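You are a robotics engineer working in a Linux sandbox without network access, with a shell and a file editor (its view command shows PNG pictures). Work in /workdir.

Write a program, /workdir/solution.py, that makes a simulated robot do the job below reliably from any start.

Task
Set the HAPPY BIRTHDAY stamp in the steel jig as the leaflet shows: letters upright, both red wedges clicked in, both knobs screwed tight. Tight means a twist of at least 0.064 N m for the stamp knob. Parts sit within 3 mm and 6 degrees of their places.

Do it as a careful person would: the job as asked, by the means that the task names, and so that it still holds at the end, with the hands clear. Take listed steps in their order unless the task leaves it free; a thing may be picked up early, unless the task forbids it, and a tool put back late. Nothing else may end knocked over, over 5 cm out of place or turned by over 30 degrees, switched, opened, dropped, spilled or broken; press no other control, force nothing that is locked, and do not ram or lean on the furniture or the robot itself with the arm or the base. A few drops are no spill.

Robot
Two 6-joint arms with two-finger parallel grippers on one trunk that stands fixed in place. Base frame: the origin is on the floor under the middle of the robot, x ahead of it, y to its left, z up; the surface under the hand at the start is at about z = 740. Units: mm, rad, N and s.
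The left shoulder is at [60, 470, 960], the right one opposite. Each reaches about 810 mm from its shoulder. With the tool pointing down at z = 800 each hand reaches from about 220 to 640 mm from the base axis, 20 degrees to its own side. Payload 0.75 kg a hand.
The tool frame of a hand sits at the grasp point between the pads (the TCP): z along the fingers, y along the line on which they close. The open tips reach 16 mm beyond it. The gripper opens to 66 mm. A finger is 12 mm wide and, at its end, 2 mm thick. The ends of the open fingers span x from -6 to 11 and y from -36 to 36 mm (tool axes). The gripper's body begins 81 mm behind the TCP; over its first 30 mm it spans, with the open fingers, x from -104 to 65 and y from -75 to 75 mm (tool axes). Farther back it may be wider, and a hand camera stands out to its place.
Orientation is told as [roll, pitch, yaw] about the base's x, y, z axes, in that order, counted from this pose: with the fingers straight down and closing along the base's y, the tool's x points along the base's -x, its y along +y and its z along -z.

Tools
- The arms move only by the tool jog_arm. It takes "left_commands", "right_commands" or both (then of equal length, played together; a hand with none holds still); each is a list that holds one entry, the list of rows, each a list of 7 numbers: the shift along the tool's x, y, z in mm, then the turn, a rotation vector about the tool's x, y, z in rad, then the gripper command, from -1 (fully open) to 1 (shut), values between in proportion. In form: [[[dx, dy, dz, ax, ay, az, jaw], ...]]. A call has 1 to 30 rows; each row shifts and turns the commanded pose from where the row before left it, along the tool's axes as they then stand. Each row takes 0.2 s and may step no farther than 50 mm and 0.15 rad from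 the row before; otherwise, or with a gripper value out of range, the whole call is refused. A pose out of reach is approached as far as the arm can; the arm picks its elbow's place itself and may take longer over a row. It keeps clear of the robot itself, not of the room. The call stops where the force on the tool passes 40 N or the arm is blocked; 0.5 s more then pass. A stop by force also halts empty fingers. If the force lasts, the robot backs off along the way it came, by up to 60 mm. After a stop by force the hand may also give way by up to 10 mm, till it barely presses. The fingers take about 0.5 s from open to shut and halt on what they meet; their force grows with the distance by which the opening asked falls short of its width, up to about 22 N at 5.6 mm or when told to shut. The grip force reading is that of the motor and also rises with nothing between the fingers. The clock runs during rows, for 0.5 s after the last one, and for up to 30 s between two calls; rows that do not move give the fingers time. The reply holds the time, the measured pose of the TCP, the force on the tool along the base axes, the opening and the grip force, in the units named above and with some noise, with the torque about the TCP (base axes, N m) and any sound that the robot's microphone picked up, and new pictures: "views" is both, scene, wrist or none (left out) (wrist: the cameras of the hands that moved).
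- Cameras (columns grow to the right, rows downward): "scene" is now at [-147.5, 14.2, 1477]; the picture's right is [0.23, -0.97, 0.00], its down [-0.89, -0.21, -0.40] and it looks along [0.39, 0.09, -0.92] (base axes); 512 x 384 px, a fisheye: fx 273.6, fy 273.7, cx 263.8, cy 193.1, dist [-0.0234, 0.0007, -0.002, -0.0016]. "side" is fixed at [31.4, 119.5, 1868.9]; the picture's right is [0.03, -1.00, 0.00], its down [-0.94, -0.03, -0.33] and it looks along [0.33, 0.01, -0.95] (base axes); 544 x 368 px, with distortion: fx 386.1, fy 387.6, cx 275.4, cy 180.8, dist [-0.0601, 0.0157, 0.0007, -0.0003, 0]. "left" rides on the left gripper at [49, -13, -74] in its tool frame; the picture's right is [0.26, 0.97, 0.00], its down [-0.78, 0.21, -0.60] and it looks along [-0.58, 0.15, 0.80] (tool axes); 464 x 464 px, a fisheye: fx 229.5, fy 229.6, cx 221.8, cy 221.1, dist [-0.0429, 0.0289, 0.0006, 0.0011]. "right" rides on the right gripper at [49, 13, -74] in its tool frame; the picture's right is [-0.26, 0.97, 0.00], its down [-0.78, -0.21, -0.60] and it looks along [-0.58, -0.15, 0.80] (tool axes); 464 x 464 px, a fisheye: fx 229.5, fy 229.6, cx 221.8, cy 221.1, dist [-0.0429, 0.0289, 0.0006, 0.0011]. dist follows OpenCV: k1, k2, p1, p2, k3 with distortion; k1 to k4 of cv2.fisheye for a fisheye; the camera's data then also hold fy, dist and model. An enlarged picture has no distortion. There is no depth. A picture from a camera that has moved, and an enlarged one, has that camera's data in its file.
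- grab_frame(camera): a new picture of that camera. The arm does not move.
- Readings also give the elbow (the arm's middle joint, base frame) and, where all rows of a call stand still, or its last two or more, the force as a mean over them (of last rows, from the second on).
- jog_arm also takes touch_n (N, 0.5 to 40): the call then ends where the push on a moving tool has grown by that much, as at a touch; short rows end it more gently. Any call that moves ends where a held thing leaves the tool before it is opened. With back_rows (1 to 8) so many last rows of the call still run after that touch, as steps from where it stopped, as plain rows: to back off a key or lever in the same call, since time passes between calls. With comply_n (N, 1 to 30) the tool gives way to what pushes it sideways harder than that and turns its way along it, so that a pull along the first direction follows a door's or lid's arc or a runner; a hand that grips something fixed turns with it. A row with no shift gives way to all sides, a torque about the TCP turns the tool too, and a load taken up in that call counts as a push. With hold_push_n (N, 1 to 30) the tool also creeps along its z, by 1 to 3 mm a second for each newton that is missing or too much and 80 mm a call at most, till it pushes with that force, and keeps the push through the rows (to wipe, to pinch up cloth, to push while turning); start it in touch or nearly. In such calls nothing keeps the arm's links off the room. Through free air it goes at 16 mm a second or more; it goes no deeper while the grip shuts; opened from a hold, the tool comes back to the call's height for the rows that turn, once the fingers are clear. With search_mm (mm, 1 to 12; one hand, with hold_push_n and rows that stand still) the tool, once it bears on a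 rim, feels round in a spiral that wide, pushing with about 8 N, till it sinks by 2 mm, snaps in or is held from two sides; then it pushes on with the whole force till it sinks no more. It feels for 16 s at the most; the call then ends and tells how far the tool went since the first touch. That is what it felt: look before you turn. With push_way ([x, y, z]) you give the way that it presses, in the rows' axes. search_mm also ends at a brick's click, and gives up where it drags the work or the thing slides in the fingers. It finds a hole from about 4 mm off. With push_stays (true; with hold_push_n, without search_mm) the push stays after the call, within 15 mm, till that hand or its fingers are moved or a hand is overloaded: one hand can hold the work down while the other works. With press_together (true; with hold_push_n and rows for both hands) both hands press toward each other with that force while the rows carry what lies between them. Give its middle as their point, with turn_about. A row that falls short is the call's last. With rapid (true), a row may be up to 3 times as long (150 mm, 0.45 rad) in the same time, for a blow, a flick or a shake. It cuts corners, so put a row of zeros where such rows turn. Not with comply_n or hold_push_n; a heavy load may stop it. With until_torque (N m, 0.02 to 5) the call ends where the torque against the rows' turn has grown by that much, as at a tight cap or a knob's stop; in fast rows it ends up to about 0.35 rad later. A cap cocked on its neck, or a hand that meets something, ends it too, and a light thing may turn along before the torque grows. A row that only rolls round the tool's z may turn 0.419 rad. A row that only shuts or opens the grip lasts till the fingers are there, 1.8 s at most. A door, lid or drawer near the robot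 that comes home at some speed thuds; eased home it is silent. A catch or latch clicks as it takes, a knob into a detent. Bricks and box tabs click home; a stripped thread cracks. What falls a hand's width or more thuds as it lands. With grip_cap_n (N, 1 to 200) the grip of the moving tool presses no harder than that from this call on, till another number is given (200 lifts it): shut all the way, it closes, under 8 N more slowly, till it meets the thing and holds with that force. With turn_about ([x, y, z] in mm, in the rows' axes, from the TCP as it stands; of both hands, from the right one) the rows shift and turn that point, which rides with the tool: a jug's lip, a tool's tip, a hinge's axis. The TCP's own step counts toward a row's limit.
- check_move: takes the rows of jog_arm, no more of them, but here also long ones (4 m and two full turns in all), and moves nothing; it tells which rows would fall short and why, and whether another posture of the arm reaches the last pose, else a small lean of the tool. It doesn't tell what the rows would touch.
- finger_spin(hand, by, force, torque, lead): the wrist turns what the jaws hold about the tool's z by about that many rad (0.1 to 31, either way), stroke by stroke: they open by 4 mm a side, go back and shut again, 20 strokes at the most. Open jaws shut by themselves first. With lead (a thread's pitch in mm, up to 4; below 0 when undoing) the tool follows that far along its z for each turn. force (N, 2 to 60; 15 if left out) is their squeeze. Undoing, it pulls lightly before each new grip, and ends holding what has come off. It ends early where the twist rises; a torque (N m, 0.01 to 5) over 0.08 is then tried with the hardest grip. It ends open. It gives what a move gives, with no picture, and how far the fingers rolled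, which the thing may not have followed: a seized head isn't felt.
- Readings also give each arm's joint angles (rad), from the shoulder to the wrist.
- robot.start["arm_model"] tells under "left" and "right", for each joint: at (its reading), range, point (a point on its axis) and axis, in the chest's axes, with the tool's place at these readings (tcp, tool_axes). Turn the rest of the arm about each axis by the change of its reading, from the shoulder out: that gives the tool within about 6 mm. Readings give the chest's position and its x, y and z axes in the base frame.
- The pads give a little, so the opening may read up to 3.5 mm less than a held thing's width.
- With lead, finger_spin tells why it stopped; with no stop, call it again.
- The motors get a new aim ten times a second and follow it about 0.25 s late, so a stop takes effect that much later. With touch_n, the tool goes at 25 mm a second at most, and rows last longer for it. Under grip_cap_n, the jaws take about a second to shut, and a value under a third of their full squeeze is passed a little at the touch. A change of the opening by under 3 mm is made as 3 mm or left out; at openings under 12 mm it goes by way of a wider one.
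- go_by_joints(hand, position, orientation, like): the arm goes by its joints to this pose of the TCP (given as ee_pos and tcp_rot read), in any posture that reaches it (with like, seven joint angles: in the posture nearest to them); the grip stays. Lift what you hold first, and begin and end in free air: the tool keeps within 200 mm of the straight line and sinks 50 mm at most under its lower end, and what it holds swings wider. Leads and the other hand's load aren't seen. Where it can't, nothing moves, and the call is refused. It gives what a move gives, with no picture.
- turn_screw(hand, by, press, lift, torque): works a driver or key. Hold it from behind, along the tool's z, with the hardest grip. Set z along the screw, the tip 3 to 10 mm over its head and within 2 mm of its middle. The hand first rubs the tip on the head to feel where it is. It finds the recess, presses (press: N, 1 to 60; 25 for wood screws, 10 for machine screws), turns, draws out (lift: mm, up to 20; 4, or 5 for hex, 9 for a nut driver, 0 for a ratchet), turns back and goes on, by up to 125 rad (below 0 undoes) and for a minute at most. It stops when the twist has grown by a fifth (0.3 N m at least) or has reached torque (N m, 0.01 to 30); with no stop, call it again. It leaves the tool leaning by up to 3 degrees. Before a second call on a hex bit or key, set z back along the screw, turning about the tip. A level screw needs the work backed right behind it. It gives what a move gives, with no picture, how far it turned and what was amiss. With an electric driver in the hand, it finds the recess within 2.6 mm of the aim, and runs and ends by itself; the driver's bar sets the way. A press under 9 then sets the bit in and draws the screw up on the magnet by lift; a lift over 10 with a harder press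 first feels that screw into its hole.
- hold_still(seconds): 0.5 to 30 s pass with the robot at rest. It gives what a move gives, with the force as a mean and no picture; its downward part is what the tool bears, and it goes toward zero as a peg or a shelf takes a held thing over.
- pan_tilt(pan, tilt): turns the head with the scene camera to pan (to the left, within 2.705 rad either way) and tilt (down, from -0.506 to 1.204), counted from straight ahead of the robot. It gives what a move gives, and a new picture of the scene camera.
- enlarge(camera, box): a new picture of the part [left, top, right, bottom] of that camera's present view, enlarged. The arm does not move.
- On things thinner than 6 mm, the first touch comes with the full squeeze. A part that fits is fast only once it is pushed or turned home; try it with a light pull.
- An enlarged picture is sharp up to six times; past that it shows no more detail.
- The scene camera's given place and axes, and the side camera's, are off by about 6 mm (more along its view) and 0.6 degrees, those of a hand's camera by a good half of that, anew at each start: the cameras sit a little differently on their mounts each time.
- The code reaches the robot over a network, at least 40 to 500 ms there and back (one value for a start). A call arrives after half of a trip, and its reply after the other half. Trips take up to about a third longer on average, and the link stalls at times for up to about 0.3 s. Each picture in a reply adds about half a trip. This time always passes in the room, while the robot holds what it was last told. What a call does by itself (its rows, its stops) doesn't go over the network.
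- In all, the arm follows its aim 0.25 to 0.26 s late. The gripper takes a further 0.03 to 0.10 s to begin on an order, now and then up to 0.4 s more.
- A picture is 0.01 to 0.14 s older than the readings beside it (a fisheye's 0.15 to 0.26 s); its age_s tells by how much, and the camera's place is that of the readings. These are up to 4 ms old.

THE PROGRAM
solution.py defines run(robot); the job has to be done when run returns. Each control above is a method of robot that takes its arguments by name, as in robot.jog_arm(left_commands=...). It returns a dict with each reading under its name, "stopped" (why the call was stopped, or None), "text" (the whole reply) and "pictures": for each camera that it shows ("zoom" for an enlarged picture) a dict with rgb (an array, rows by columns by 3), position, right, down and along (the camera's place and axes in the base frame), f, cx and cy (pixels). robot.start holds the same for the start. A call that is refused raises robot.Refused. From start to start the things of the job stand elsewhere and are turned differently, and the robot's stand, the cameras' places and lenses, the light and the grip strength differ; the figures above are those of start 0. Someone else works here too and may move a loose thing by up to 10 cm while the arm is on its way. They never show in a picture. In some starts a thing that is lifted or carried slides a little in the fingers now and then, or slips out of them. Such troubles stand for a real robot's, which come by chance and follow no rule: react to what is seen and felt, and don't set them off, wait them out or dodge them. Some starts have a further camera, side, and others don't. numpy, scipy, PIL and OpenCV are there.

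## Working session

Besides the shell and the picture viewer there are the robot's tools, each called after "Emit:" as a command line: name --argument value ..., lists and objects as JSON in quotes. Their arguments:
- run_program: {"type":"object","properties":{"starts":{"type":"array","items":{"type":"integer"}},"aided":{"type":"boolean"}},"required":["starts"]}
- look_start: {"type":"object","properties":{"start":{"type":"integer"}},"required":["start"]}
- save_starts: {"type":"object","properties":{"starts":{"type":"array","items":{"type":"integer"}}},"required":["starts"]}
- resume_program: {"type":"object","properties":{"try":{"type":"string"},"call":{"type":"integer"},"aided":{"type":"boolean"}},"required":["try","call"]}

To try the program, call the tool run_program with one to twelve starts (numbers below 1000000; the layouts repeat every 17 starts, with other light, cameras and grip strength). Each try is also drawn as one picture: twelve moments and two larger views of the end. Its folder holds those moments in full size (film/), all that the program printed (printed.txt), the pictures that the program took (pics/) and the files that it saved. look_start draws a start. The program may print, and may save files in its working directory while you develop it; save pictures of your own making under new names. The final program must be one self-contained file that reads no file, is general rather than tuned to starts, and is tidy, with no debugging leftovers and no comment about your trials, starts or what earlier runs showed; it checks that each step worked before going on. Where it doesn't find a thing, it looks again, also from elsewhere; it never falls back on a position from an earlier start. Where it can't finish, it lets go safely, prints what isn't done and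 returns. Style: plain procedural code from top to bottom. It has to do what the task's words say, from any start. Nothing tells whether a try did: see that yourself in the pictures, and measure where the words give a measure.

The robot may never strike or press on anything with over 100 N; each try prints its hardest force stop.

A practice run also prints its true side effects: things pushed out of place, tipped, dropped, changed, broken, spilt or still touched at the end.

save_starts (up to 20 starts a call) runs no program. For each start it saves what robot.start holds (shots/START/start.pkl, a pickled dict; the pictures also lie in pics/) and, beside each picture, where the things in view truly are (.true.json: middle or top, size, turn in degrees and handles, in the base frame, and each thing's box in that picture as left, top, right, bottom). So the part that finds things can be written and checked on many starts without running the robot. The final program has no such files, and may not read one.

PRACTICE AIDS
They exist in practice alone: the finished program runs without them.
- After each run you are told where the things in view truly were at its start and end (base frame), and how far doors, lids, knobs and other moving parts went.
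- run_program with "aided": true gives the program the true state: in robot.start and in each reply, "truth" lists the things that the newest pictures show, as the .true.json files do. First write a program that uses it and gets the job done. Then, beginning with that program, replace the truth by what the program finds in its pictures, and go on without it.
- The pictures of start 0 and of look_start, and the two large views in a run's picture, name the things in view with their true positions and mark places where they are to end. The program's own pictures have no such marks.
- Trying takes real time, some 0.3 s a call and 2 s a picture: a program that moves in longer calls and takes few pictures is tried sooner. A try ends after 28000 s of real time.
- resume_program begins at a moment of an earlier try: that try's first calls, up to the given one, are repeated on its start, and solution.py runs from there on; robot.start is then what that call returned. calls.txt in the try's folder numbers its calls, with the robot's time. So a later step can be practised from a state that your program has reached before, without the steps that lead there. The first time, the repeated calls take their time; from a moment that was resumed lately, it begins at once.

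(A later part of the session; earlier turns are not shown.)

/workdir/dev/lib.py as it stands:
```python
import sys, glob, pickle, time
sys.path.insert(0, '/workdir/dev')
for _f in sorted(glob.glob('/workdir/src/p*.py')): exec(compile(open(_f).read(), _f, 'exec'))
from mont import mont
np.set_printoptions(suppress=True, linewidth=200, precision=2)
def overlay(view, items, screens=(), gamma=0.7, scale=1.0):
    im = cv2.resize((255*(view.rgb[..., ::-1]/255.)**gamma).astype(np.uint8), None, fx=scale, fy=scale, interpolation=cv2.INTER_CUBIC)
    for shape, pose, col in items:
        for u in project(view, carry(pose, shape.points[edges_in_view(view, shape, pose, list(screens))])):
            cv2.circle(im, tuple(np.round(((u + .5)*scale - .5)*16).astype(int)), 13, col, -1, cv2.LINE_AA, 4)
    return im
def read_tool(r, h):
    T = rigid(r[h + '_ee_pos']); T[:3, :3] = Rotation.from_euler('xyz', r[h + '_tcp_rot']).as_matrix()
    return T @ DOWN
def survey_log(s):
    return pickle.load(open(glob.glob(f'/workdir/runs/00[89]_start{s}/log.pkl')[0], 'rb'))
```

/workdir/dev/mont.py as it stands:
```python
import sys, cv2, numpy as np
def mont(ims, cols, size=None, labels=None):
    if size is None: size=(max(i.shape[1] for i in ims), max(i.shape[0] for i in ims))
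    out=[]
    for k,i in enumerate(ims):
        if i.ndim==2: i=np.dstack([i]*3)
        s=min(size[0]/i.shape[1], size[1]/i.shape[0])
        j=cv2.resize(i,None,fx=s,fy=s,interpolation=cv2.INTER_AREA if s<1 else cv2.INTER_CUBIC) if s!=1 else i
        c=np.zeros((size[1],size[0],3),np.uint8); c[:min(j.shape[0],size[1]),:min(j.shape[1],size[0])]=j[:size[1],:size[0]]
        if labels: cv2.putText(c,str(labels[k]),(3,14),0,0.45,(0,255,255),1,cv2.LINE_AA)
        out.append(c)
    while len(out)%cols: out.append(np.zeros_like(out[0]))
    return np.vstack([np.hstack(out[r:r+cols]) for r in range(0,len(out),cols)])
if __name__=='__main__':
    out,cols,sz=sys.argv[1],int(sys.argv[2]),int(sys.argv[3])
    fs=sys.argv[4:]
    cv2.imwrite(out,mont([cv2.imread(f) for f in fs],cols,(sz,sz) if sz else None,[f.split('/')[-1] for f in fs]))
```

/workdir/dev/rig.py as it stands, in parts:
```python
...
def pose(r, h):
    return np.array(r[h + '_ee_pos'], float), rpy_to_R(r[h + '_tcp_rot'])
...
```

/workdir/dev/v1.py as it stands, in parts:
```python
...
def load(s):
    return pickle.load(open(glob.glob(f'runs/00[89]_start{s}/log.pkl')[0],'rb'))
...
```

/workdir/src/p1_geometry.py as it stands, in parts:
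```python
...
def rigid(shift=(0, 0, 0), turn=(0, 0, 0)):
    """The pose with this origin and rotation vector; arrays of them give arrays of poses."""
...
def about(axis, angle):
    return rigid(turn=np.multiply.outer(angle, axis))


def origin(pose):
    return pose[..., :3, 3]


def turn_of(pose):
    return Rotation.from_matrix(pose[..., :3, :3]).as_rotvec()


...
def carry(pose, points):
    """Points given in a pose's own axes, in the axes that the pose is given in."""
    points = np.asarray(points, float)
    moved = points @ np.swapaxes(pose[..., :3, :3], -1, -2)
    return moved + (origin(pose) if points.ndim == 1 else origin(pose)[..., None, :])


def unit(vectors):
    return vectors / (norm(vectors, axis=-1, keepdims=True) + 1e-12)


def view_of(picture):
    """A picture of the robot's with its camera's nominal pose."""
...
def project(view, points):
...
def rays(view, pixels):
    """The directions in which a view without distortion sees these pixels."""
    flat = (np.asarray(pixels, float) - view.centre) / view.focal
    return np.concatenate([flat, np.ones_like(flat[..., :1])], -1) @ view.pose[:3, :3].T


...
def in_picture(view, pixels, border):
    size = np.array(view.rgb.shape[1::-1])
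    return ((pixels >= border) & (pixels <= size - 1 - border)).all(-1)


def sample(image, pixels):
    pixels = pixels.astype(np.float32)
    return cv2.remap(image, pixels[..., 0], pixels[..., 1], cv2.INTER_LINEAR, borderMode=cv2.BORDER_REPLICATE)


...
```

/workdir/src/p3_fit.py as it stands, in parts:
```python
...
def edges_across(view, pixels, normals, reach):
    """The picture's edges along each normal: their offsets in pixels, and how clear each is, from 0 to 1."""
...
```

View /workdir/pics/a.png

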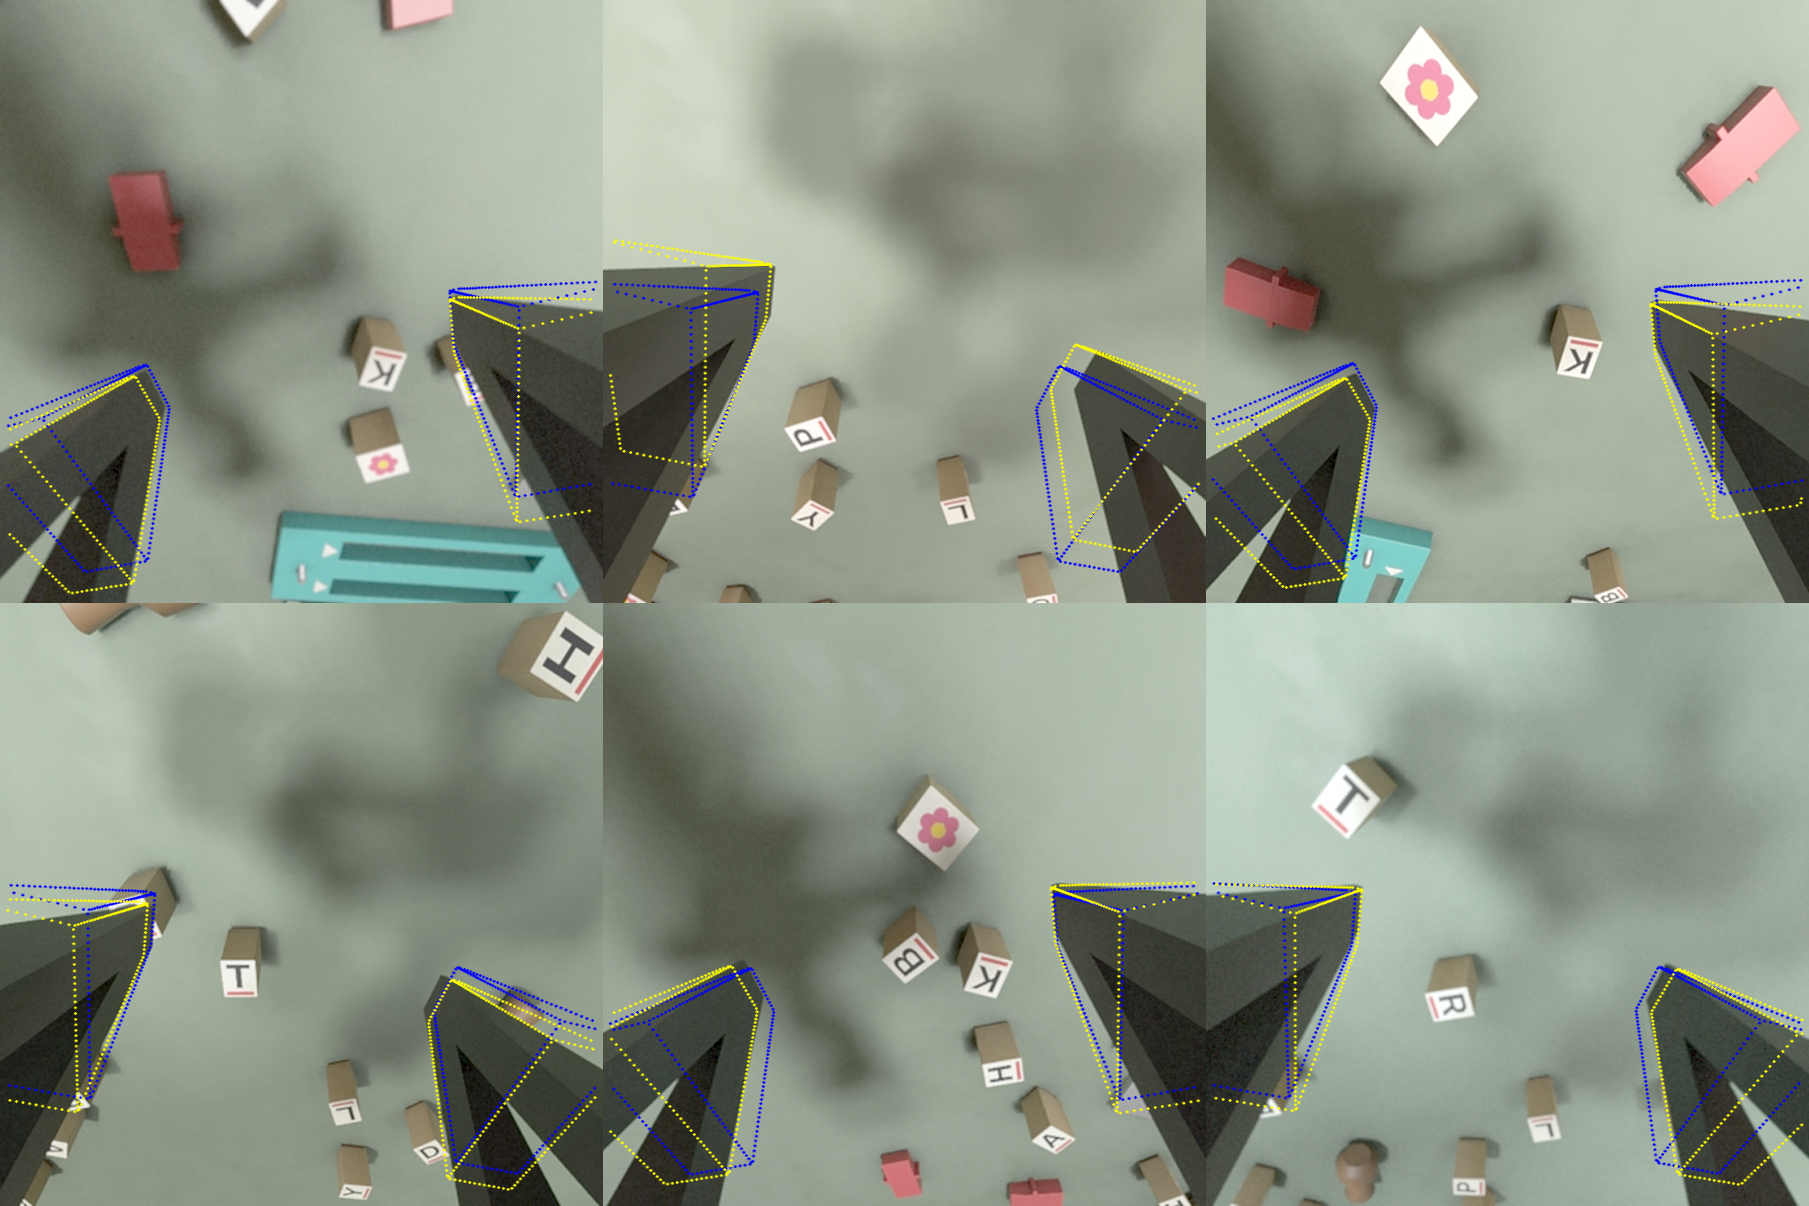

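```bash
cd /workdir && cat > dev/m_finger.py <<'E'
exec(open('dev/lib.py').read())
sets=pickle.load(open('dev/fingers.pkl','rb'))
names='xa xb zt yi t0 xa2 xb2 yi2 t2'.split()
def lines(v,s,w):
    xa,xb,zt,yi,t0,xa2,xb2,yi2,t2=v
    y=lambda a:s*(w/2+a)
    L=[((xa,y(yi),zt),(xb,y(yi),zt),10),((xa,y(yi),zt),(xa2,y(yi2),-20),16),((xb,y(yi+t0),zt),(xb2,y(yi2+t2),-20),16),((xb,y(yi),zt),(xb,y(yi+t0),zt),1),((xb,y(yi),zt),(xb2,y(yi2),-20),16)]
    P=[];W=[]
    for k,(a,b,n) in enumerate(L):
        a=np.array(a);b=np.array(b);u=(np.arange(n)+.7)/(n+.4); P.append(a+(b-a)*u[:,None]*(0.8 if k==2 else 1)); W.append(np.tile(unit(b-a),(n,1)))
    return np.vstack(P),np.vstack(W)
def pts(v,view):
    a=[lines(v,s,view.w) for s in(-1,1)]
    return np.vstack([a[0][0],a[1][0]]),np.vstack([a[0][1],a[1][1]])
kind=np.tile(np.repeat(range(5),[10,16,16,1,16]),2)
v=np.array([-4,8,16,0.5,1.5,-14,20,3.5,9.]); M=np.zeros((len(sets),6))
def moved(view,m):
    return Record(**{**vars(view),'pose':rigid(origin(view.pose)+m[:3],m[3:])@rigid(-origin(view.pose))@view.pose})
from scipy.sparse import lil_matrix
sig=np.array([3,3,3,.007,.007,.007])
for reach in (40,25,12,6,4,3,3):
    obs=[]
    for k,vs in enumerate(sets):
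        for view in vs[:2]+(vs[2:] if reach<5 else []):
            c=moved(view,M[k]); P,W=pts(v,view); u=project(c,P); n=unit(project(c,P+.01*W)-u)[:,::-1]*(1,-1)
            off,cl=edges_across(view,u,n,reach); w=cl**2*np.exp(-.5*(off/reach)**2); j=w.argmax(1); i=np.arange(len(u))
            ok=(cl[i,j]>(.7 if reach>6 else .3))&in_picture(view,u,6)&((kind<4)|(reach<=6))
            obs.append((k,view,ok,(u+n*off[i,j][:,None])[ok],n[ok]))
    def res(x):
        vv=x[:9]; m=x[9:].reshape(-1,6)
        return np.concatenate([((project(moved(view,m[k]*sig),pts(vv,view)[0][ok])-U)*n).sum(1) for k,view,ok,U,n in obs]+[m.ravel(),(vv-v)*.02])
    N=sum(len(o[3]) for o in obs); S=lil_matrix((N+M.size+9,9+M.size)); a=0
    for o in obs: S[a:a+len(o[3]),:9]=1; S[a:a+len(o[3]),9+6*o[0]:15+6*o[0]]=1; a+=len(o[3])
    for i in range(M.size): S[N+i,9+i]=1
    S[-9:,:9]=1
    r=least_squares(res,np.r_[v,(M/sig).ravel()],loss='cauchy',f_scale=max(.7,reach/5),jac_sparsity=S,max_nfev=12,x_scale='jac')
    v=r.x[:9]; M=r.x[9:].reshape(-1,6)*sig
    print(reach,dict(zip(names,v.round(2).tolist())),np.median(np.abs(r.fun[:N])),M[::2].mean(0)*[1,1,1,57,57,57],M[1::2].mean(0)*[1,1,1,57,57,57],M.std(0)*[1,1,1,57,57,57])
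kk=np.concatenate([kind[o[2]] for o in obs]); print([(int((kk==k).sum()),round(float(np.median(np.abs(r.fun[:N][kk==k]))),2)) for k in range(5)])
pickle.dump((v,M),open('dev/fingerfit.pkl','wb'))
ims=[]
for k in (0,3):
  for view in sets[k]:
    im=overlay(view,[],gamma=.5,scale=1.3)
    for u in project(moved(view,M[k]),pts(v,view)[0]): cv2.circle(im,tuple(np.round(((u+.5)*1.3-.5)*16).astype(int)),16,(0,255,255),-1,cv2.LINE_AA,4)
    ims.append(im[200:])
cv2.imwrite('pics/a.png',mont(ims,3))
E
time python3 dev/m_finger.py
```

```text
40 {'xa': -2.7, 'xb': 8.04, 'zt': 16.87, 'yi': 0.31, 't0': 2.21, 'xa2': -13.78, 'xb2': 18.99, 'yi2': 3.49, 't2': 6.04} 1.4213671224786646 [ 0.34 -0.44 -0.01  0.17  0.13  0.3 ] [ 0.46  0.05  0.96  0.04 -0.4  -0.09] [1.58 0.86 2.82 0.59 1.21 0.53]
25 {'xa': -1.28, 'xb': 8.38, 'zt': 16.28, 'yi': -0.08, 't0': 3.35, 'xa2': -14.1, 'xb2': 18.57, 'yi2': 3.54, 't2': 7.17} 0.6814937748147165 [ 0.34 -0.47  0.13  0.14  0.1   0.36] [ 0.63 -0.03  0.38  0.05 -0.32 -0.19] [1.69 0.93 3.08 0.61 1.1  0.5 ]
12 {'xa': -1.07, 'xb': 8.36, 'zt': 16.33, 'yi': -0.1, 't0': 3.13, 'xa2': -13.97, 'xb2': 18.3, 'yi2': 3.46, 't2': 7.81} 0.5024558340072542 [ 0.35 -0.48  0.2   0.13  0.09  0.37] [ 0.7  -0.05  0.12  0.05 -0.28 -0.19] [1.77 0.97 3.41 0.61 1.07 0.49]
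6 {'xa': -1.08, 'xb': 8.49, 'zt': 16.45, 'yi': -0.07, 't0': 2.86, 'xa2': -13.88, 'xb2': 17.96, 'yi2': 3.38, 't2': 8.59} 0.5834515331419512 [ 0.35 -0.47  0.24  0.14  0.08  0.33] [ 0.72 -0.07  0.02  0.02 -0.29 -0.15] [1.81 0.99 3.56 0.61 1.05 0.46]
4 {'xa': -1.0, 'xb': 8.52, 'zt': 16.41, 'yi': -0.08, 't0': 2.8, 'xa2': -13.74, 'xb2': 17.61, 'yi2': 3.41, 't2': 10.02} 0.48693868800980117 [ 0.38 -0.48  0.25  0.15  0.09  0.34] [ 0.76 -0.06  0.02  0.01 -0.27 -0.15] [1.83 1.01 3.59 0.6  1.05 0.47]
3 {'xa': -0.95, 'xb': 8.53, 'zt': 16.44, 'yi': -0.09, 't0': 2.9, 'xa2': -13.73, 'xb2': 17.35, 'yi2': 3.44, 't2': 11.03} 0.42953995274836676 [ 0.41 -0.49  0.26  0.15  0.1   0.33] [ 0.79 -0.06  0.02  0.   -0.25 -0.13] [1.84 1.03 3.59 0.59 1.04 0.47]
3 {'xa': -0.94, 'xb': 8.55, 'zt': 16.43, 'yi': -0.09, 't0': 2.88, 'xa2': -13.72, 'xb2': 17.11, 'yi2': 3.45, 't2': 11.76} 0.42102436945583255 [ 0.43 -0.5   0.26  0.16  0.11  0.32] [ 0.81 -0.06  0.01 -0.   -0.24 -0.12] [1.86 1.04 3.58 0.58 1.03 0.47]
[(2004, 0.28), (3213, 0.32), (3128, 0.41), (198, 1.53), (1420, 1.12)]
real	0m22.137s
user	0m25.633s
sys	0m0.112s
```

View /workdir/pics/a.png

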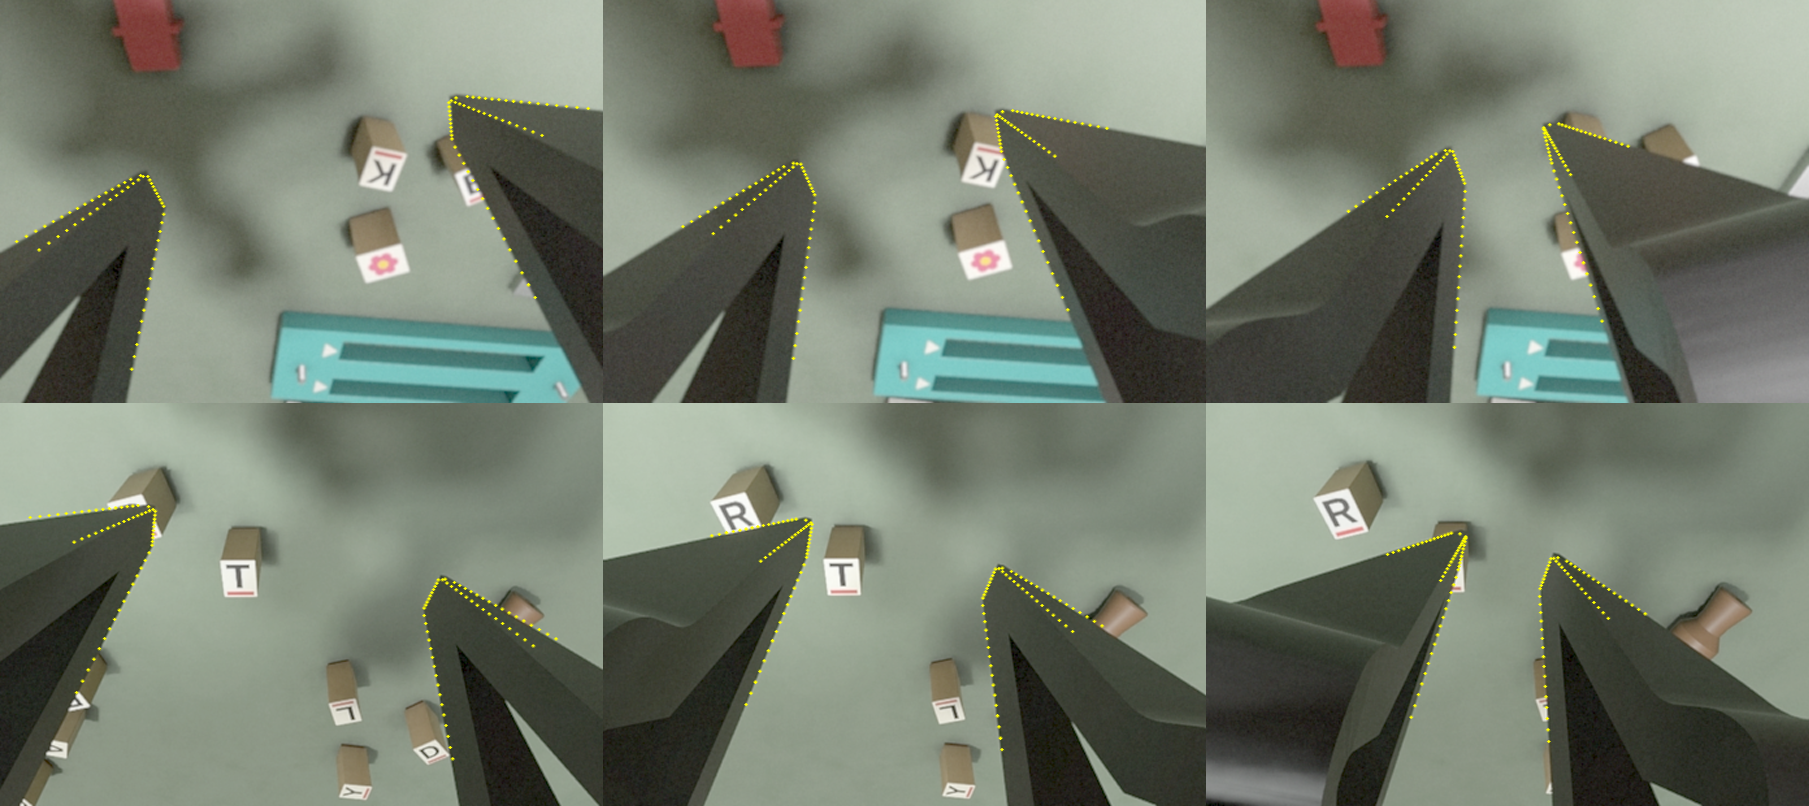

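```bash
cd /workdir && cat > dev/v5.py <<'E'
exec(open('dev/lib.py').read())
def stitch(whole,tiles):
    view=Record(pose=whole.pose,focal=np.array([1000.0,1000.0]),centre=np.array([900.0,520.0]),fisheye=None)
    points=origin(view.pose)+rays(view,np.stack(np.meshgrid(np.arange(1800),np.arange(900)),-1))
    view.rgb=sample(whole.rgb,project(whole,points)); best=np.zeros(points.shape[:2])
    for t in tiles:
        px=project(t,points); inside=np.minimum(px,np.array(t.rgb.shape[1::-1])-1-px).min(-1)
        k=inside>best; view.rgb[k]=sample(t.rgb,px)[k]; best[k]=inside[k]
    return view
def scene_view(s):
    T,L=survey_log(s)
    t=[view_of(list(e[3]['pictures'].values())[0]) for e in L if e[0]=='pic' and e[2] in('tile','full')]
    return T,stitch(t[0],t[1:])
if __name__=='__main__':
    V={s:scene_view(s) for s in range(17,34)}; pickle.dump(V,open('dev/views.pkl','wb'))
    ims=[]
    for s in (23,25,30):
        v=V[s][1]; l=np.log(cv2.GaussianBlur(v.rgb.astype(np.float32),(0,0),1)+8)
        r=l[...,0]-l[...,1]; b=l[...,2]-l[...,1]
        u=project(v,[[x,y,740] for x in range(280,640,10) for y in range(-400,400,10)]).astype(int)
        r0,b0=np.median(r[u[:,1],u[:,0]]),np.median(b[u[:,1],u[:,0]]); print(r0,b0)
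        ims+= [v.rgb[:,200:1600,::-1],np.clip(np.dstack([128+(b-b0)*250,128-(r-r0)*125,128+(r-r0)*250]),0,255).astype(np.uint8)[:,200:1600]]
    cv2.imwrite('pics/a.png',mont(ims,2,(900,580)))
E
time python3 dev/v5.py
```

```text
-0.10077071 -0.17752361
-0.032653093 -0.21433902
-0.0022804737 -0.28868103
real	0m16.933s
user	0m16.682s
sys	0m1.282s
```

View /workdir/pics/a.png

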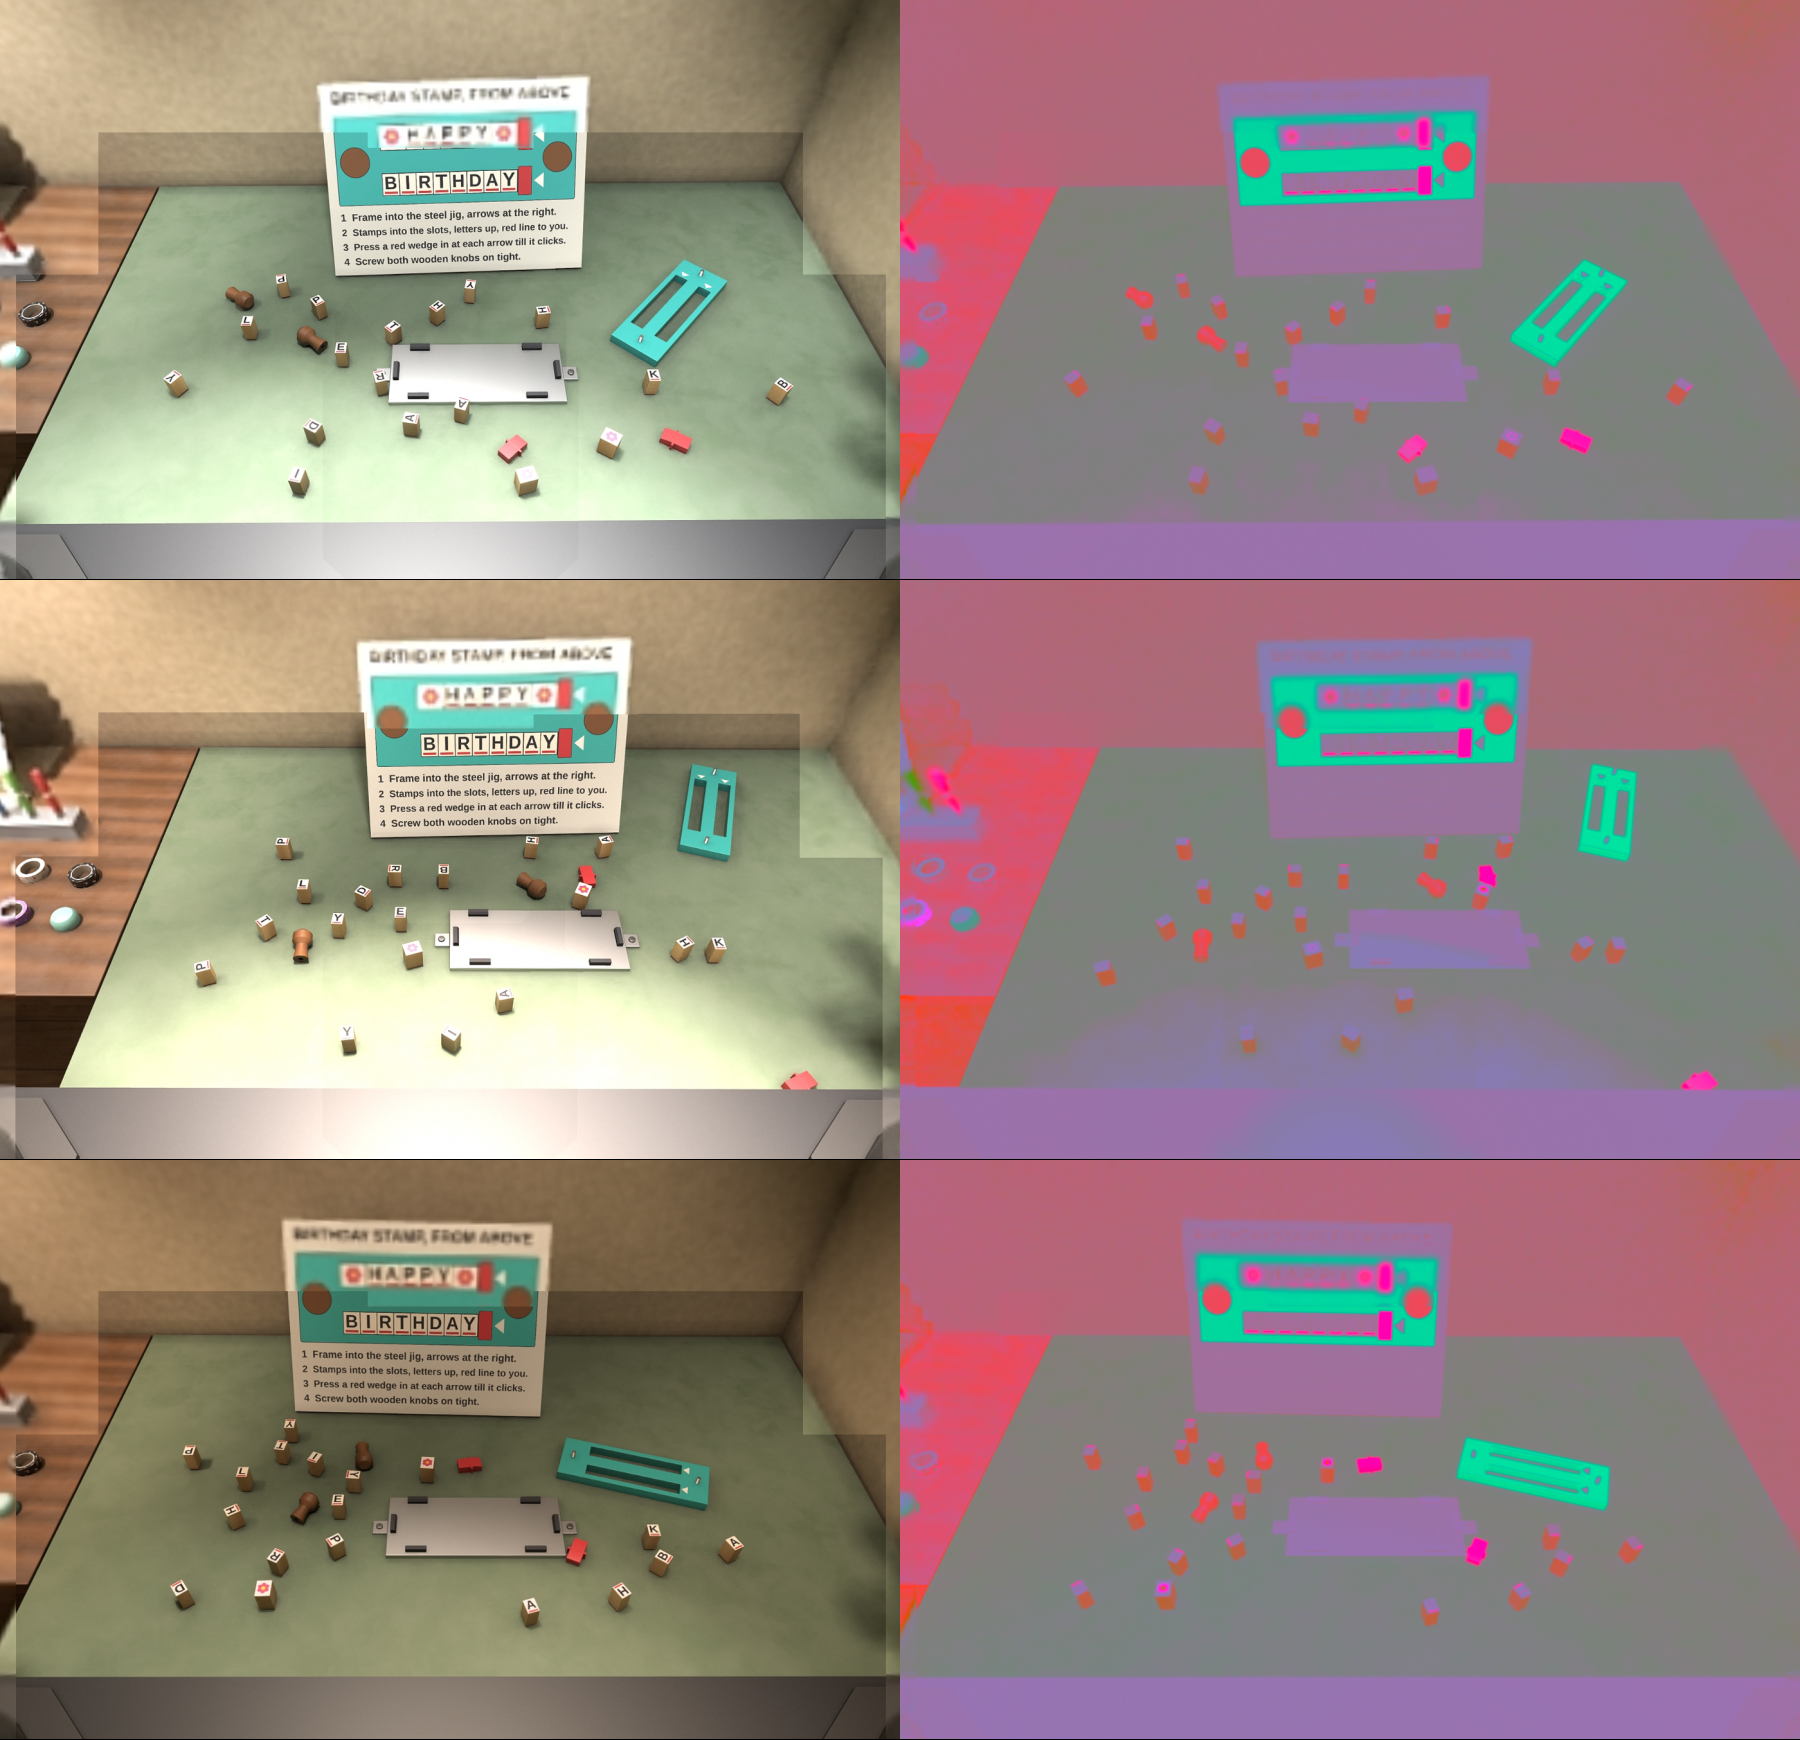

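```bash
cd /workdir && cat > src/p4_letters.py <<'E'


# ---------------------------------------------------------------- reading a stamp's top

def bar(left, right, low, high):
    return [(left, low), (right, low), (right, high), (left, high)]


def slant(x0, y0, x1, y1, width):
    return [(x0, y0), (x0 + width, y0), (x1 + width, y1), (x1, y1)]


def bowl(right, low, high):
    angles = np.linspace(-np.pi / 2, np.pi / 2, 13)
    r, y = (high - low) / 2, (low + high) / 2
    outer = [(-5, low), *zip(right - r + r * np.cos(angles), y + r * np.sin(angles)), (-5, high)]
    inner = [(-5, low + 2.1), *zip(right - r - 0.6 + (r - 2.1) * np.cos(angles), y + (r - 2.1) * np.sin(angles)),
             (-5, high - 2.1)]
    return outer + inner[::-1]


STEM = bar(-5.3, -2.6, -4.7, 8.2)
GLYPHS = {
    'A': [slant(-6.3, -4.7, -1.6, 8.2, 2.7), slant(3.6, -4.7, -1.1, 8.2, 2.7), bar(-3.5, 3.5, -1.4, 0.6)],
    'B': [STEM, bowl(5.3, 1.0, 8.2), bowl(6.0, -4.7, 3.0)],
    'D': [STEM, bowl(6.1, -4.7, 8.2)],
    'E': [bar(-4.9, -2.2, -4.7, 8.2), bar(-4, 5.2, 6.1, 8.2), bar(-4, 4.6, 0.8, 2.9), bar(-4, 5.5, -4.7, -2.6)],
    'F': [bar(-4.4, -1.7, -4.7, 8.2), bar(-4, 5.1, 6.1, 8.2), bar(-4, 4.8, 0.0, 2.1)],
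    'H': [STEM, bar(2.8, 5.5, -4.7, 8.2), bar(-3, 3, 0.8, 3.1)],
    'I': [bar(-1.35, 1.35, -4.7, 8.2)],
    'K': [STEM, slant(-5.0, 0.2, 3.0, 8.2, 3.1), slant(3.4, -4.7, -2.3, 2.5, 3.2)],
    'L': [bar(-4.4, -1.7, -4.7, 8.2), bar(-4, 5.2, -4.7, -2.6)],
    'P': [bar(-4.9, -2.2, -4.7, 8.2), bowl(5.8, -0.1, 8.2)],
    'R': [STEM, bowl(5.6, 0.2, 8.2), slant(3.4, -4.7, 0.0, 0.8, 3.0)],
    'T': [bar(-5.5, 5.5, 6.1, 8.2), bar(-1.35, 1.35, -4.7, 8.2)],
    'Y': [bar(-1.35, 1.35, -4.7, 0.8), slant(-1.4, 0.6, -5.9, 8.2, 2.8), slant(-1.4, 0.6, 3.1, 8.2, 2.8)],
}
FLOWER = '*'
SIGNS = [*GLYPHS, FLOWER]
RED_LINE = (-6.7, 6.7), (-8.9, -6.8)


def top_pattern(sign):
    """The middle 15 x 19 mm of a stamp's top, a pixel to a mm with y along the rows, centred and normalised."""
    image = np.full((190, 150, 3), 240, np.uint8)
    ring = np.exp(2j * np.pi * np.arange(24) / 24)
    if sign == FLOWER:
        discs = [(petal + 3.1 * ring, (215, 70, 100)) for petal in 4.7 * ring[::4]] + [(2.9 * ring, (245, 190, 70))]
        paints = [(np.c_[disc.real, disc.imag], colour) for disc, colour in discs]
    else:
        paints = [(stroke, (35, 35, 35)) for stroke in GLYPHS[sign]] + [(bar(*np.ravel(RED_LINE)), (200, 50, 55))]
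    for polygon, colour in paints:
        cv2.fillPoly(image, [np.rint(np.array(polygon) * 160 + (1192, 1512)).astype(np.int32)], colour, shift=4)
    image = cv2.resize(cv2.GaussianBlur(image.astype(np.float32), (0, 0), 4), (15, 19), interpolation=cv2.INTER_AREA)
    image -= image.mean((0, 1))
    return image / norm(image)


PATTERNS = {sign: top_pattern(sign) for sign in SIGNS}


def likeness(view, pose, signs, reach):
    """How well each sign matches on a stamp's top, for shifts in y and x of up to reach, a mm apart."""
    x, y = np.meshgrid(np.arange(-2 * reach - 14.5, 2 * reach + 15), np.arange(-2 * reach - 18.5, 2 * reach + 19))
    pixels = project(view, carry(pose, np.stack([x / 2, y / 2, np.full_like(x, STAMP_HEIGHT)], -1)))
    image = cv2.resize(sample(view.rgb, pixels).astype(np.float32), None, fx=0.5, fy=0.5, interpolation=cv2.INTER_AREA)
    return np.array([cv2.matchTemplate(image, PATTERNS[sign], cv2.TM_CCOEFF_NORMED) for sign in signs])


def peak_of(scores):
    """The shift in x and y from the middle of a table of scores to its peak."""
    row, column = np.add(np.unravel_index(scores[1:-1, 1:-1].argmax(), np.subtract(scores.shape, 2)), 1)
    a, b, c = np.array([scores[row, column - 1:column + 2], scores[row - 1:row + 2, column]]).T
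    nudge = np.clip(0.5 * (a - c) / (a - 2 * b + c - 1e-9), -1, 1)
    return np.array([*((column, row) + nudge - len(scores) // 2), 0])


def read_top(view, pose, reach, step):
    """Read a stamp at turns `step` degrees apart: its sign, its pose, the match, and the lead over other readings."""
    turns = np.arange(0, 360, step) * DEG
    poses = pose @ about(Z, turns)
    scores = np.array([likeness(view, trial, SIGNS, reach) for trial in poses])
    table = scores.max((2, 3))
    turn, sign = np.unravel_index(table.argmax(), table.shape)
    match = table[turn, sign]
    table[(np.cos(turns - turns[turn]) > 0.7) | (SIGNS[sign] == FLOWER), sign] = 0
    return SIGNS[sign], poses[turn] @ rigid(peak_of(scores[turn, sign])), match, match - table.max()
E
cat > dev/v6.py <<'E'
exec(open('dev/lib.py').read())
V=pickle.load(open('dev/views.pkl','rb'))
ims=[]; C={}
for s,(T,v) in V.items():
    obs=[];t0=time.time();out=[]
    for t in T['things'] if isinstance(T,dict) else T:
        if 'frame' in t['name']: continue
        sg='*' if 'flower' in t['name'] else t['name'].split()[1].upper()
        P=rigid([*t['centre'][:2],740],t['yaw']*DEG*Z)
        sc=likeness(v,P,[sg],25)[0]; d=peak_of(sc); P2=P@rigid(d)
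        obs.append((carry(P,[0,0,36]),project(v,carry(P2,[0,0,36])),sc.max()))
        a,b,m,l=read_top(v,P2,3,10); out.append(f"{sg}{'' if a==sg else '>'+a}{'' if abs(turn_of(inv(P)@b)[2])<.3 or sg=='*' else '!'}{m*100:.0f}/{l*100:.0f}")
    P=np.array([o[0] for o in obs]);U=np.array([o[1] for o in obs]); T0=v.pose.copy()
    def res(x):
        v.pose=T0@rigid(x[:3]*[4,4,7],x[3:]*.008); return np.r_[(project(v,P)-U).ravel()/.5,x]
    r=least_squares(res,np.zeros(6),loss='soft_l1'); r=least_squares(res,r.x,loss='cauchy'); res(r.x)
    print(s,r.x,'%.2f'%(np.median(np.abs(r.fun[:-6]))*.5),' '.join(out),'%.1f'%(time.time()-t0))
    C[s]=v.pose.copy()
pickle.dump(V,open('dev/views_cal.pkl','wb'))
E
python3 dev/v6.py
```

```text
17 [-7.29 -0.31  2.01  0.41  2.35  2.41] 6.95 *38/1 H>L!44/5 A>L!46/1 P>A!43/0 P>*!45/6 Y>E!44/1 *>L48/2 B>*!52/3 I>Y!84/21 R>F55/3 T>Y53/2 H>*!59/3 D>*!57/1 A>L!51/2 Y>L!44/8 2.8
18 [ 0.87  0.94 -0.83  1.29 -0.1  -1.73] 0.26 *96/54 H94/16 A93/35 P95/14 P97/15 Y94/28 *96/55 B86/11 I96/11 R92/11 T94/13 H93/16 D89/18 A93/37 Y95/31 2.7
19 [-0.14  1.09  0.79 -0.74  0.82 -0.63] 0.14 *98/60 H97/17 A96/36 P99/14 P98/14 Y98/30 *98/60 B94/14 I97/12 R97/13 T99/18 H96/18 D97/18 A97/41 Y98/31 2.6
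20 [ 0.59 -0.19  1.48 -0.25  0.52  0.51] 0.22 *97/54 H96/17 A97/41 P98/14 P95/15 Y97/29 *98/61 B94/15 I98/17 R96/13 T98/16 H96/15 D96/17 A95/39 Y98/30 2.7
21 [ 0.43  0.39  0.71  0.71  0.46 -3.4 ] 11.41 *48/6 H>L!50/2 A>*!47/2 P>L!43/8 P>I!42/1 Y>T!38/3 *54/1 B>T45/1 I>F56/0 R>L!44/3 T>L!36/4 H>L!43/5 D>L!44/4 A!53/0 Y>L!50/1 2.6
22 [-0.79  1.4  -0.33 -1.73  0.19 -0.4 ] 0.24 *98/64 H97/18 A95/38 P98/14 P98/14 Y>I!65/2 *97/61 B95/15 I98/16 R96/11 T91/10 H46/0 D96/17 A97/40 Y>I67/4 2.7
23 [-0.38  1.3  -1.02  2.47 -0.38  1.01] 0.17 *>T57/1 H91/15 A91/37 P>L!52/2 P93/16 Y95/33 *80/40 B90/14 I90/7 R89/11 T94/16 H90/13 D87/17 A90/37 Y94/32 2.7
24 [-1.11 -0.98 -1.23  0.82 -1.55  1.25] 0.17 *93/55 H93/18 A92/33 P95/15 P93/14 Y93/29 *97/59 B91/12 I94/11 R>L!39/1 T95/16 H90/15 D88/20 A91/34 Y95/29 2.7
25 [ 0.58  1.35  0.76 -0.38  0.41 -0.41] 0.21 *84/43 H95/16 A96/38 P96/14 P98/15 Y96/31 *98/65 B94/12 I85/13 R97/13 T98/16 H95/17 D96/18 A90/34 Y88/29 2.7
26 [-0.19 -0.11 -0.15 -1.17 -0.33  0.  ] 0.19 *96/54 H94/16 A93/36 P97/15 P98/15 Y96/29 *97/56 B91/11 I97/10 R95/11 T95/13 H94/18 D92/21 A95/37 Y97/27 2.7
27 [-0.99  0.61 -0.08  0.73  0.95 -0.24] 0.22 *89/52 H95/17 A92/33 P96/15 P96/14 Y97/32 *97/55 B92/14 I97/14 R93/13 T96/14 H92/13 D94/17 A94/39 Y96/31 2.8
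28 [0.33 0.28 5.88 0.16 0.26 0.85] 6.26 *>L39/9 H>*!58/12 A>*!53/5 P>L!40/8 P>L!51/3 Y>L!39/9 *54/5 B>L!50/4 I>L54/6 R>T!50/1 T>L!48/3 H>*!59/10 D>L!47/8 A>L!49/0 Y>L!38/0 2.8
29 [ 0.62 -0.7  -1.77  1.49  0.13 -0.22] 0.21 *93/51 H89/16 A91/38 P95/14 P94/16 Y92/32 *96/53 B88/13 I94/12 R91/11 T93/14 H89/12 D90/17 A93/35 Y95/33 2.8
30 [-1.97  0.61  0.39  0.82  0.72 -0.16] 0.26 *99/64 H95/17 A96/42 P98/15 P96/15 Y94/29 *97/57 B93/15 I96/12 R96/11 T95/11 H95/17 D95/17 A95/37 Y95/28 2.9
31 [ 0.82  1.7  -0.81  0.46 -0.51 -1.02] 0.17 *97/57 H96/18 A94/38 P97/15 P95/15 Y98/32 *97/60 B93/14 I97/12 R95/12 T95/16 H92/14 D93/18 A95/39 Y97/30 2.8
32 [  0.14 -18.22  -4.39  -8.57   0.86  -2.67] 6.59 *47/7 H>I!46/2 A>P!42/2 P>L!40/0 P>L!45/5 Y>L!45/4 *>A44/5 B>L!52/7 I41/2 R>D!90/18 T>I!42/0 H>L!48/4 D>L!42/4 A>I!55/3 Y>L!43/5 2.8
33 [ 0.04 -0.85  1.23  0.43 -0.97  1.55] 0.21 *96/54 H96/16 A95/37 P97/14 P96/14 Y96/30 *97/54 B93/14 I95/12 R93/12 T96/15 H93/19 D90/19 A96/37 Y96/28 2.8
```

```bash
cd /workdir && sed -i 's/sc=likeness(v,P,\[sg\],25)\[0\]/sc=likeness(v,P,[sg],45)[0]/; s/a,b,m,l=read_top(v,P2,3,10); out.append.*/out.append(norm(d))/; s/'"' '.join(out)"'/np.round(np.percentile(out,[50,90]))/' dev/v6.py && python3 dev/v6.py && cat > dev/v7.py <<'E'
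exec(open('dev/lib.py').read())
V=pickle.load(open('dev/views_cal.pkl','rb'))
def tints(view):
    level=np.log(cv2.GaussianBlur(view.rgb.astype(np.float32),(0,0),1)+8); tint=level[...,[0,2]]-level[...,1:2]
    x,y=np.meshgrid(np.arange(300,640,10),np.arange(-400,400,10))
    return tint-np.median(sample(tint,project(view,np.stack([x,y,0*x+TABLE],-1))),(0,1))
H=np.zeros((300,400),np.float32)
for s,(T,v) in V.items():
    t=tints(v)
    x,y=np.meshgrid(np.arange(150,1100,1.),np.arange(-800,800,1.),indexing='ij')
    o=sample(t,project(v,np.stack([x,y,0*x+TABLE],-1))); g=norm(o,axis=-1)<.12
    g=ndimage.binary_opening(g,iterations=4)
    ys=[y[0][np.flatnonzero(g[i])[[0,-1]]] for i in (250,450,650)]
    xs=[x[:,0][np.flatnonzero(g[:,j])[[0,-1]]] for j in (400,1200)]
    m=(x>230)&(x<780)&(np.abs(y)<480); H+=np.histogram2d(o[m][:,1],o[m][:,0],(300,400),[(-.75,.75),(-.9,1.3)])[0]
    print(s,origin(v.pose),np.ravel(ys),np.ravel(xs))
im=cv2.resize(np.clip(np.log1p(H)*32,0,255).astype(np.uint8),None,fx=2.5,fy=2.5); im=cv2.applyColorMap(im,cv2.COLORMAP_INFERNO)
for r in np.arange(-.8,1.3,.2): X_=int((r+.9)/2.2*1000); cv2.line(im,(X_,0),(X_,750),(90,90,90)); cv2.putText(im,'%.1f'%r,(X_,12),0,.45,(255,255,255))
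for b in np.arange(-.6,.7,.2): Y_=int((b+.75)/1.5*750); cv2.line(im,(0,Y_),(1000,Y_),(90,90,90)); cv2.putText(im,'%.1f'%b,(0,Y_),0,.45,(255,255,255))
cv2.imwrite('pics/a.png',im)
E
python3 dev/v7.py
```

```text
17 [ 0.01  0.19 -8.31 -0.46  0.17  4.88] 20.87 [43. 58.] 0.1
18 [ 0.87  0.94 -0.83  1.29 -0.1  -1.73] 0.26 [ 6. 13.] 0.1
19 [-0.14  1.09  0.79 -0.74  0.82 -0.63] 0.14 [15. 21.] 0.1
20 [ 0.59 -0.19  1.48 -0.25  0.52  0.51] 0.22 [ 8. 11.] 0.1
21 [-71.8  -75.9   17.7  -44.8   36.38 -11.12] 9.45 [42. 56.] 0.1
22 [-1.17  1.06 -0.31 -1.92  0.39 -0.44] 0.27 [26. 30.] 0.1
23 [-0.5   1.12 -1.    2.38 -0.31  0.99] 0.20 [18. 26.] 0.1
24 [-1.13 -1.   -1.24  0.8  -1.55  1.24] 0.17 [22. 28.] 0.1
25 [ 0.58  1.35  0.76 -0.38  0.41 -0.41] 0.21 [13. 15.] 0.1
26 [-0.19 -0.11 -0.15 -1.17 -0.33  0.  ] 0.19 [11. 16.] 0.1
27 [-0.99  0.61 -0.08  0.73  0.95 -0.24] 0.22 [5. 6.] 0.1
28 [ 0.05  3.86 -4.98  0.2   0.13  5.09] 15.62 [40. 52.] 0.1
29 [ 0.62 -0.7  -1.77  1.49  0.13 -0.22] 0.21 [20. 23.] 0.1
30 [-1.97  0.61  0.39  0.82  0.72 -0.16] 0.26 [5. 6.] 0.1
31 [ 0.82  1.7  -0.81  0.46 -0.51 -1.02] 0.17 [6. 8.] 0.1
32 [ 48.43   9.9   10.41   5.84 -28.57   2.79] 15.80 [42. 51.] 0.1
33 [ 0.04 -0.85  1.23  0.43 -0.97  1.55] 0.21 [12. 15.] 0.1
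17 [-164.21   -0.03 1541.91] [-781.  726. -681.  733. -686.  738.] [174. 913. 207. 963.]
18 [-132.51   -3.49 1500.08] [-644.  579. -646.  579. -647.  579.] [222. 929. 220. 927.]
19 [-125.87    0.55 1490.87] [-647.  579. -646.  580. -645.  579.] [221. 926. 221. 925.]
20 [-118.75   -2.25 1490.5 ] [-645.  579. -645.  580. -645.  579.] [219. 926. 220. 927.]
21 [ 186.23  286.65 1598.59] [-800.  482. -800.  592. -800.  287.] [302. 902. 321. 688.]
22 [-130.63    4.5  1497.02] [-648.  580. -646.  580. -648.  580.] [220. 771. 220. 928.]
23 [-134.05    2.08 1500.34] [-647.  579. -646.  579. -649.  579.] [221. 928. 221. 928.]
24 [-128.49    4.52 1507.23] [-648.  579. -646.  579. -647.  578.] [219. 977. 220. 976.]
25 [-126.7    -2.42 1490.36] [-747.  479. -747.  479. -748.  799.] [221. 927. 222. 927.]
26 [-126.24    0.84 1499.17] [-647.  579. -645.  580. -645.  580.] [220. 977. 220. 977.]
27 [-128.24    3.95 1496.85] [-649.  580. -645.  580. -644.  579.] [221. 925. 221. 925.]
28 [-160.33   -0.22 1514.62] [-678.  663. -684.  672. -691.  680.] [ 277. 1093.  315. 1099.]
29 [-131.88   -2.46 1509.28] [-649.  578. -646.  579. -646.  579.] [220. 928. 220. 927.]
30 [-126.19    7.96 1494.12] [-646.  579. -644.  580. -645.  580.] [221. 926. 220. 926.]
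31 [-134.86   -3.2  1497.88] [-645.  579. -646.  579. -646.  579.] [221. 927. 222. 925.]
32 [-109.19 -193.71 1416.69] [-534.  660. -798.  703. -497.  747.] [ 348. 1041.  325. 1099.]
33 [-117.83   -0.06 1493.52] [-695.  530. -695.  530. -695.  530.] [219. 976. 219. 977.]
```

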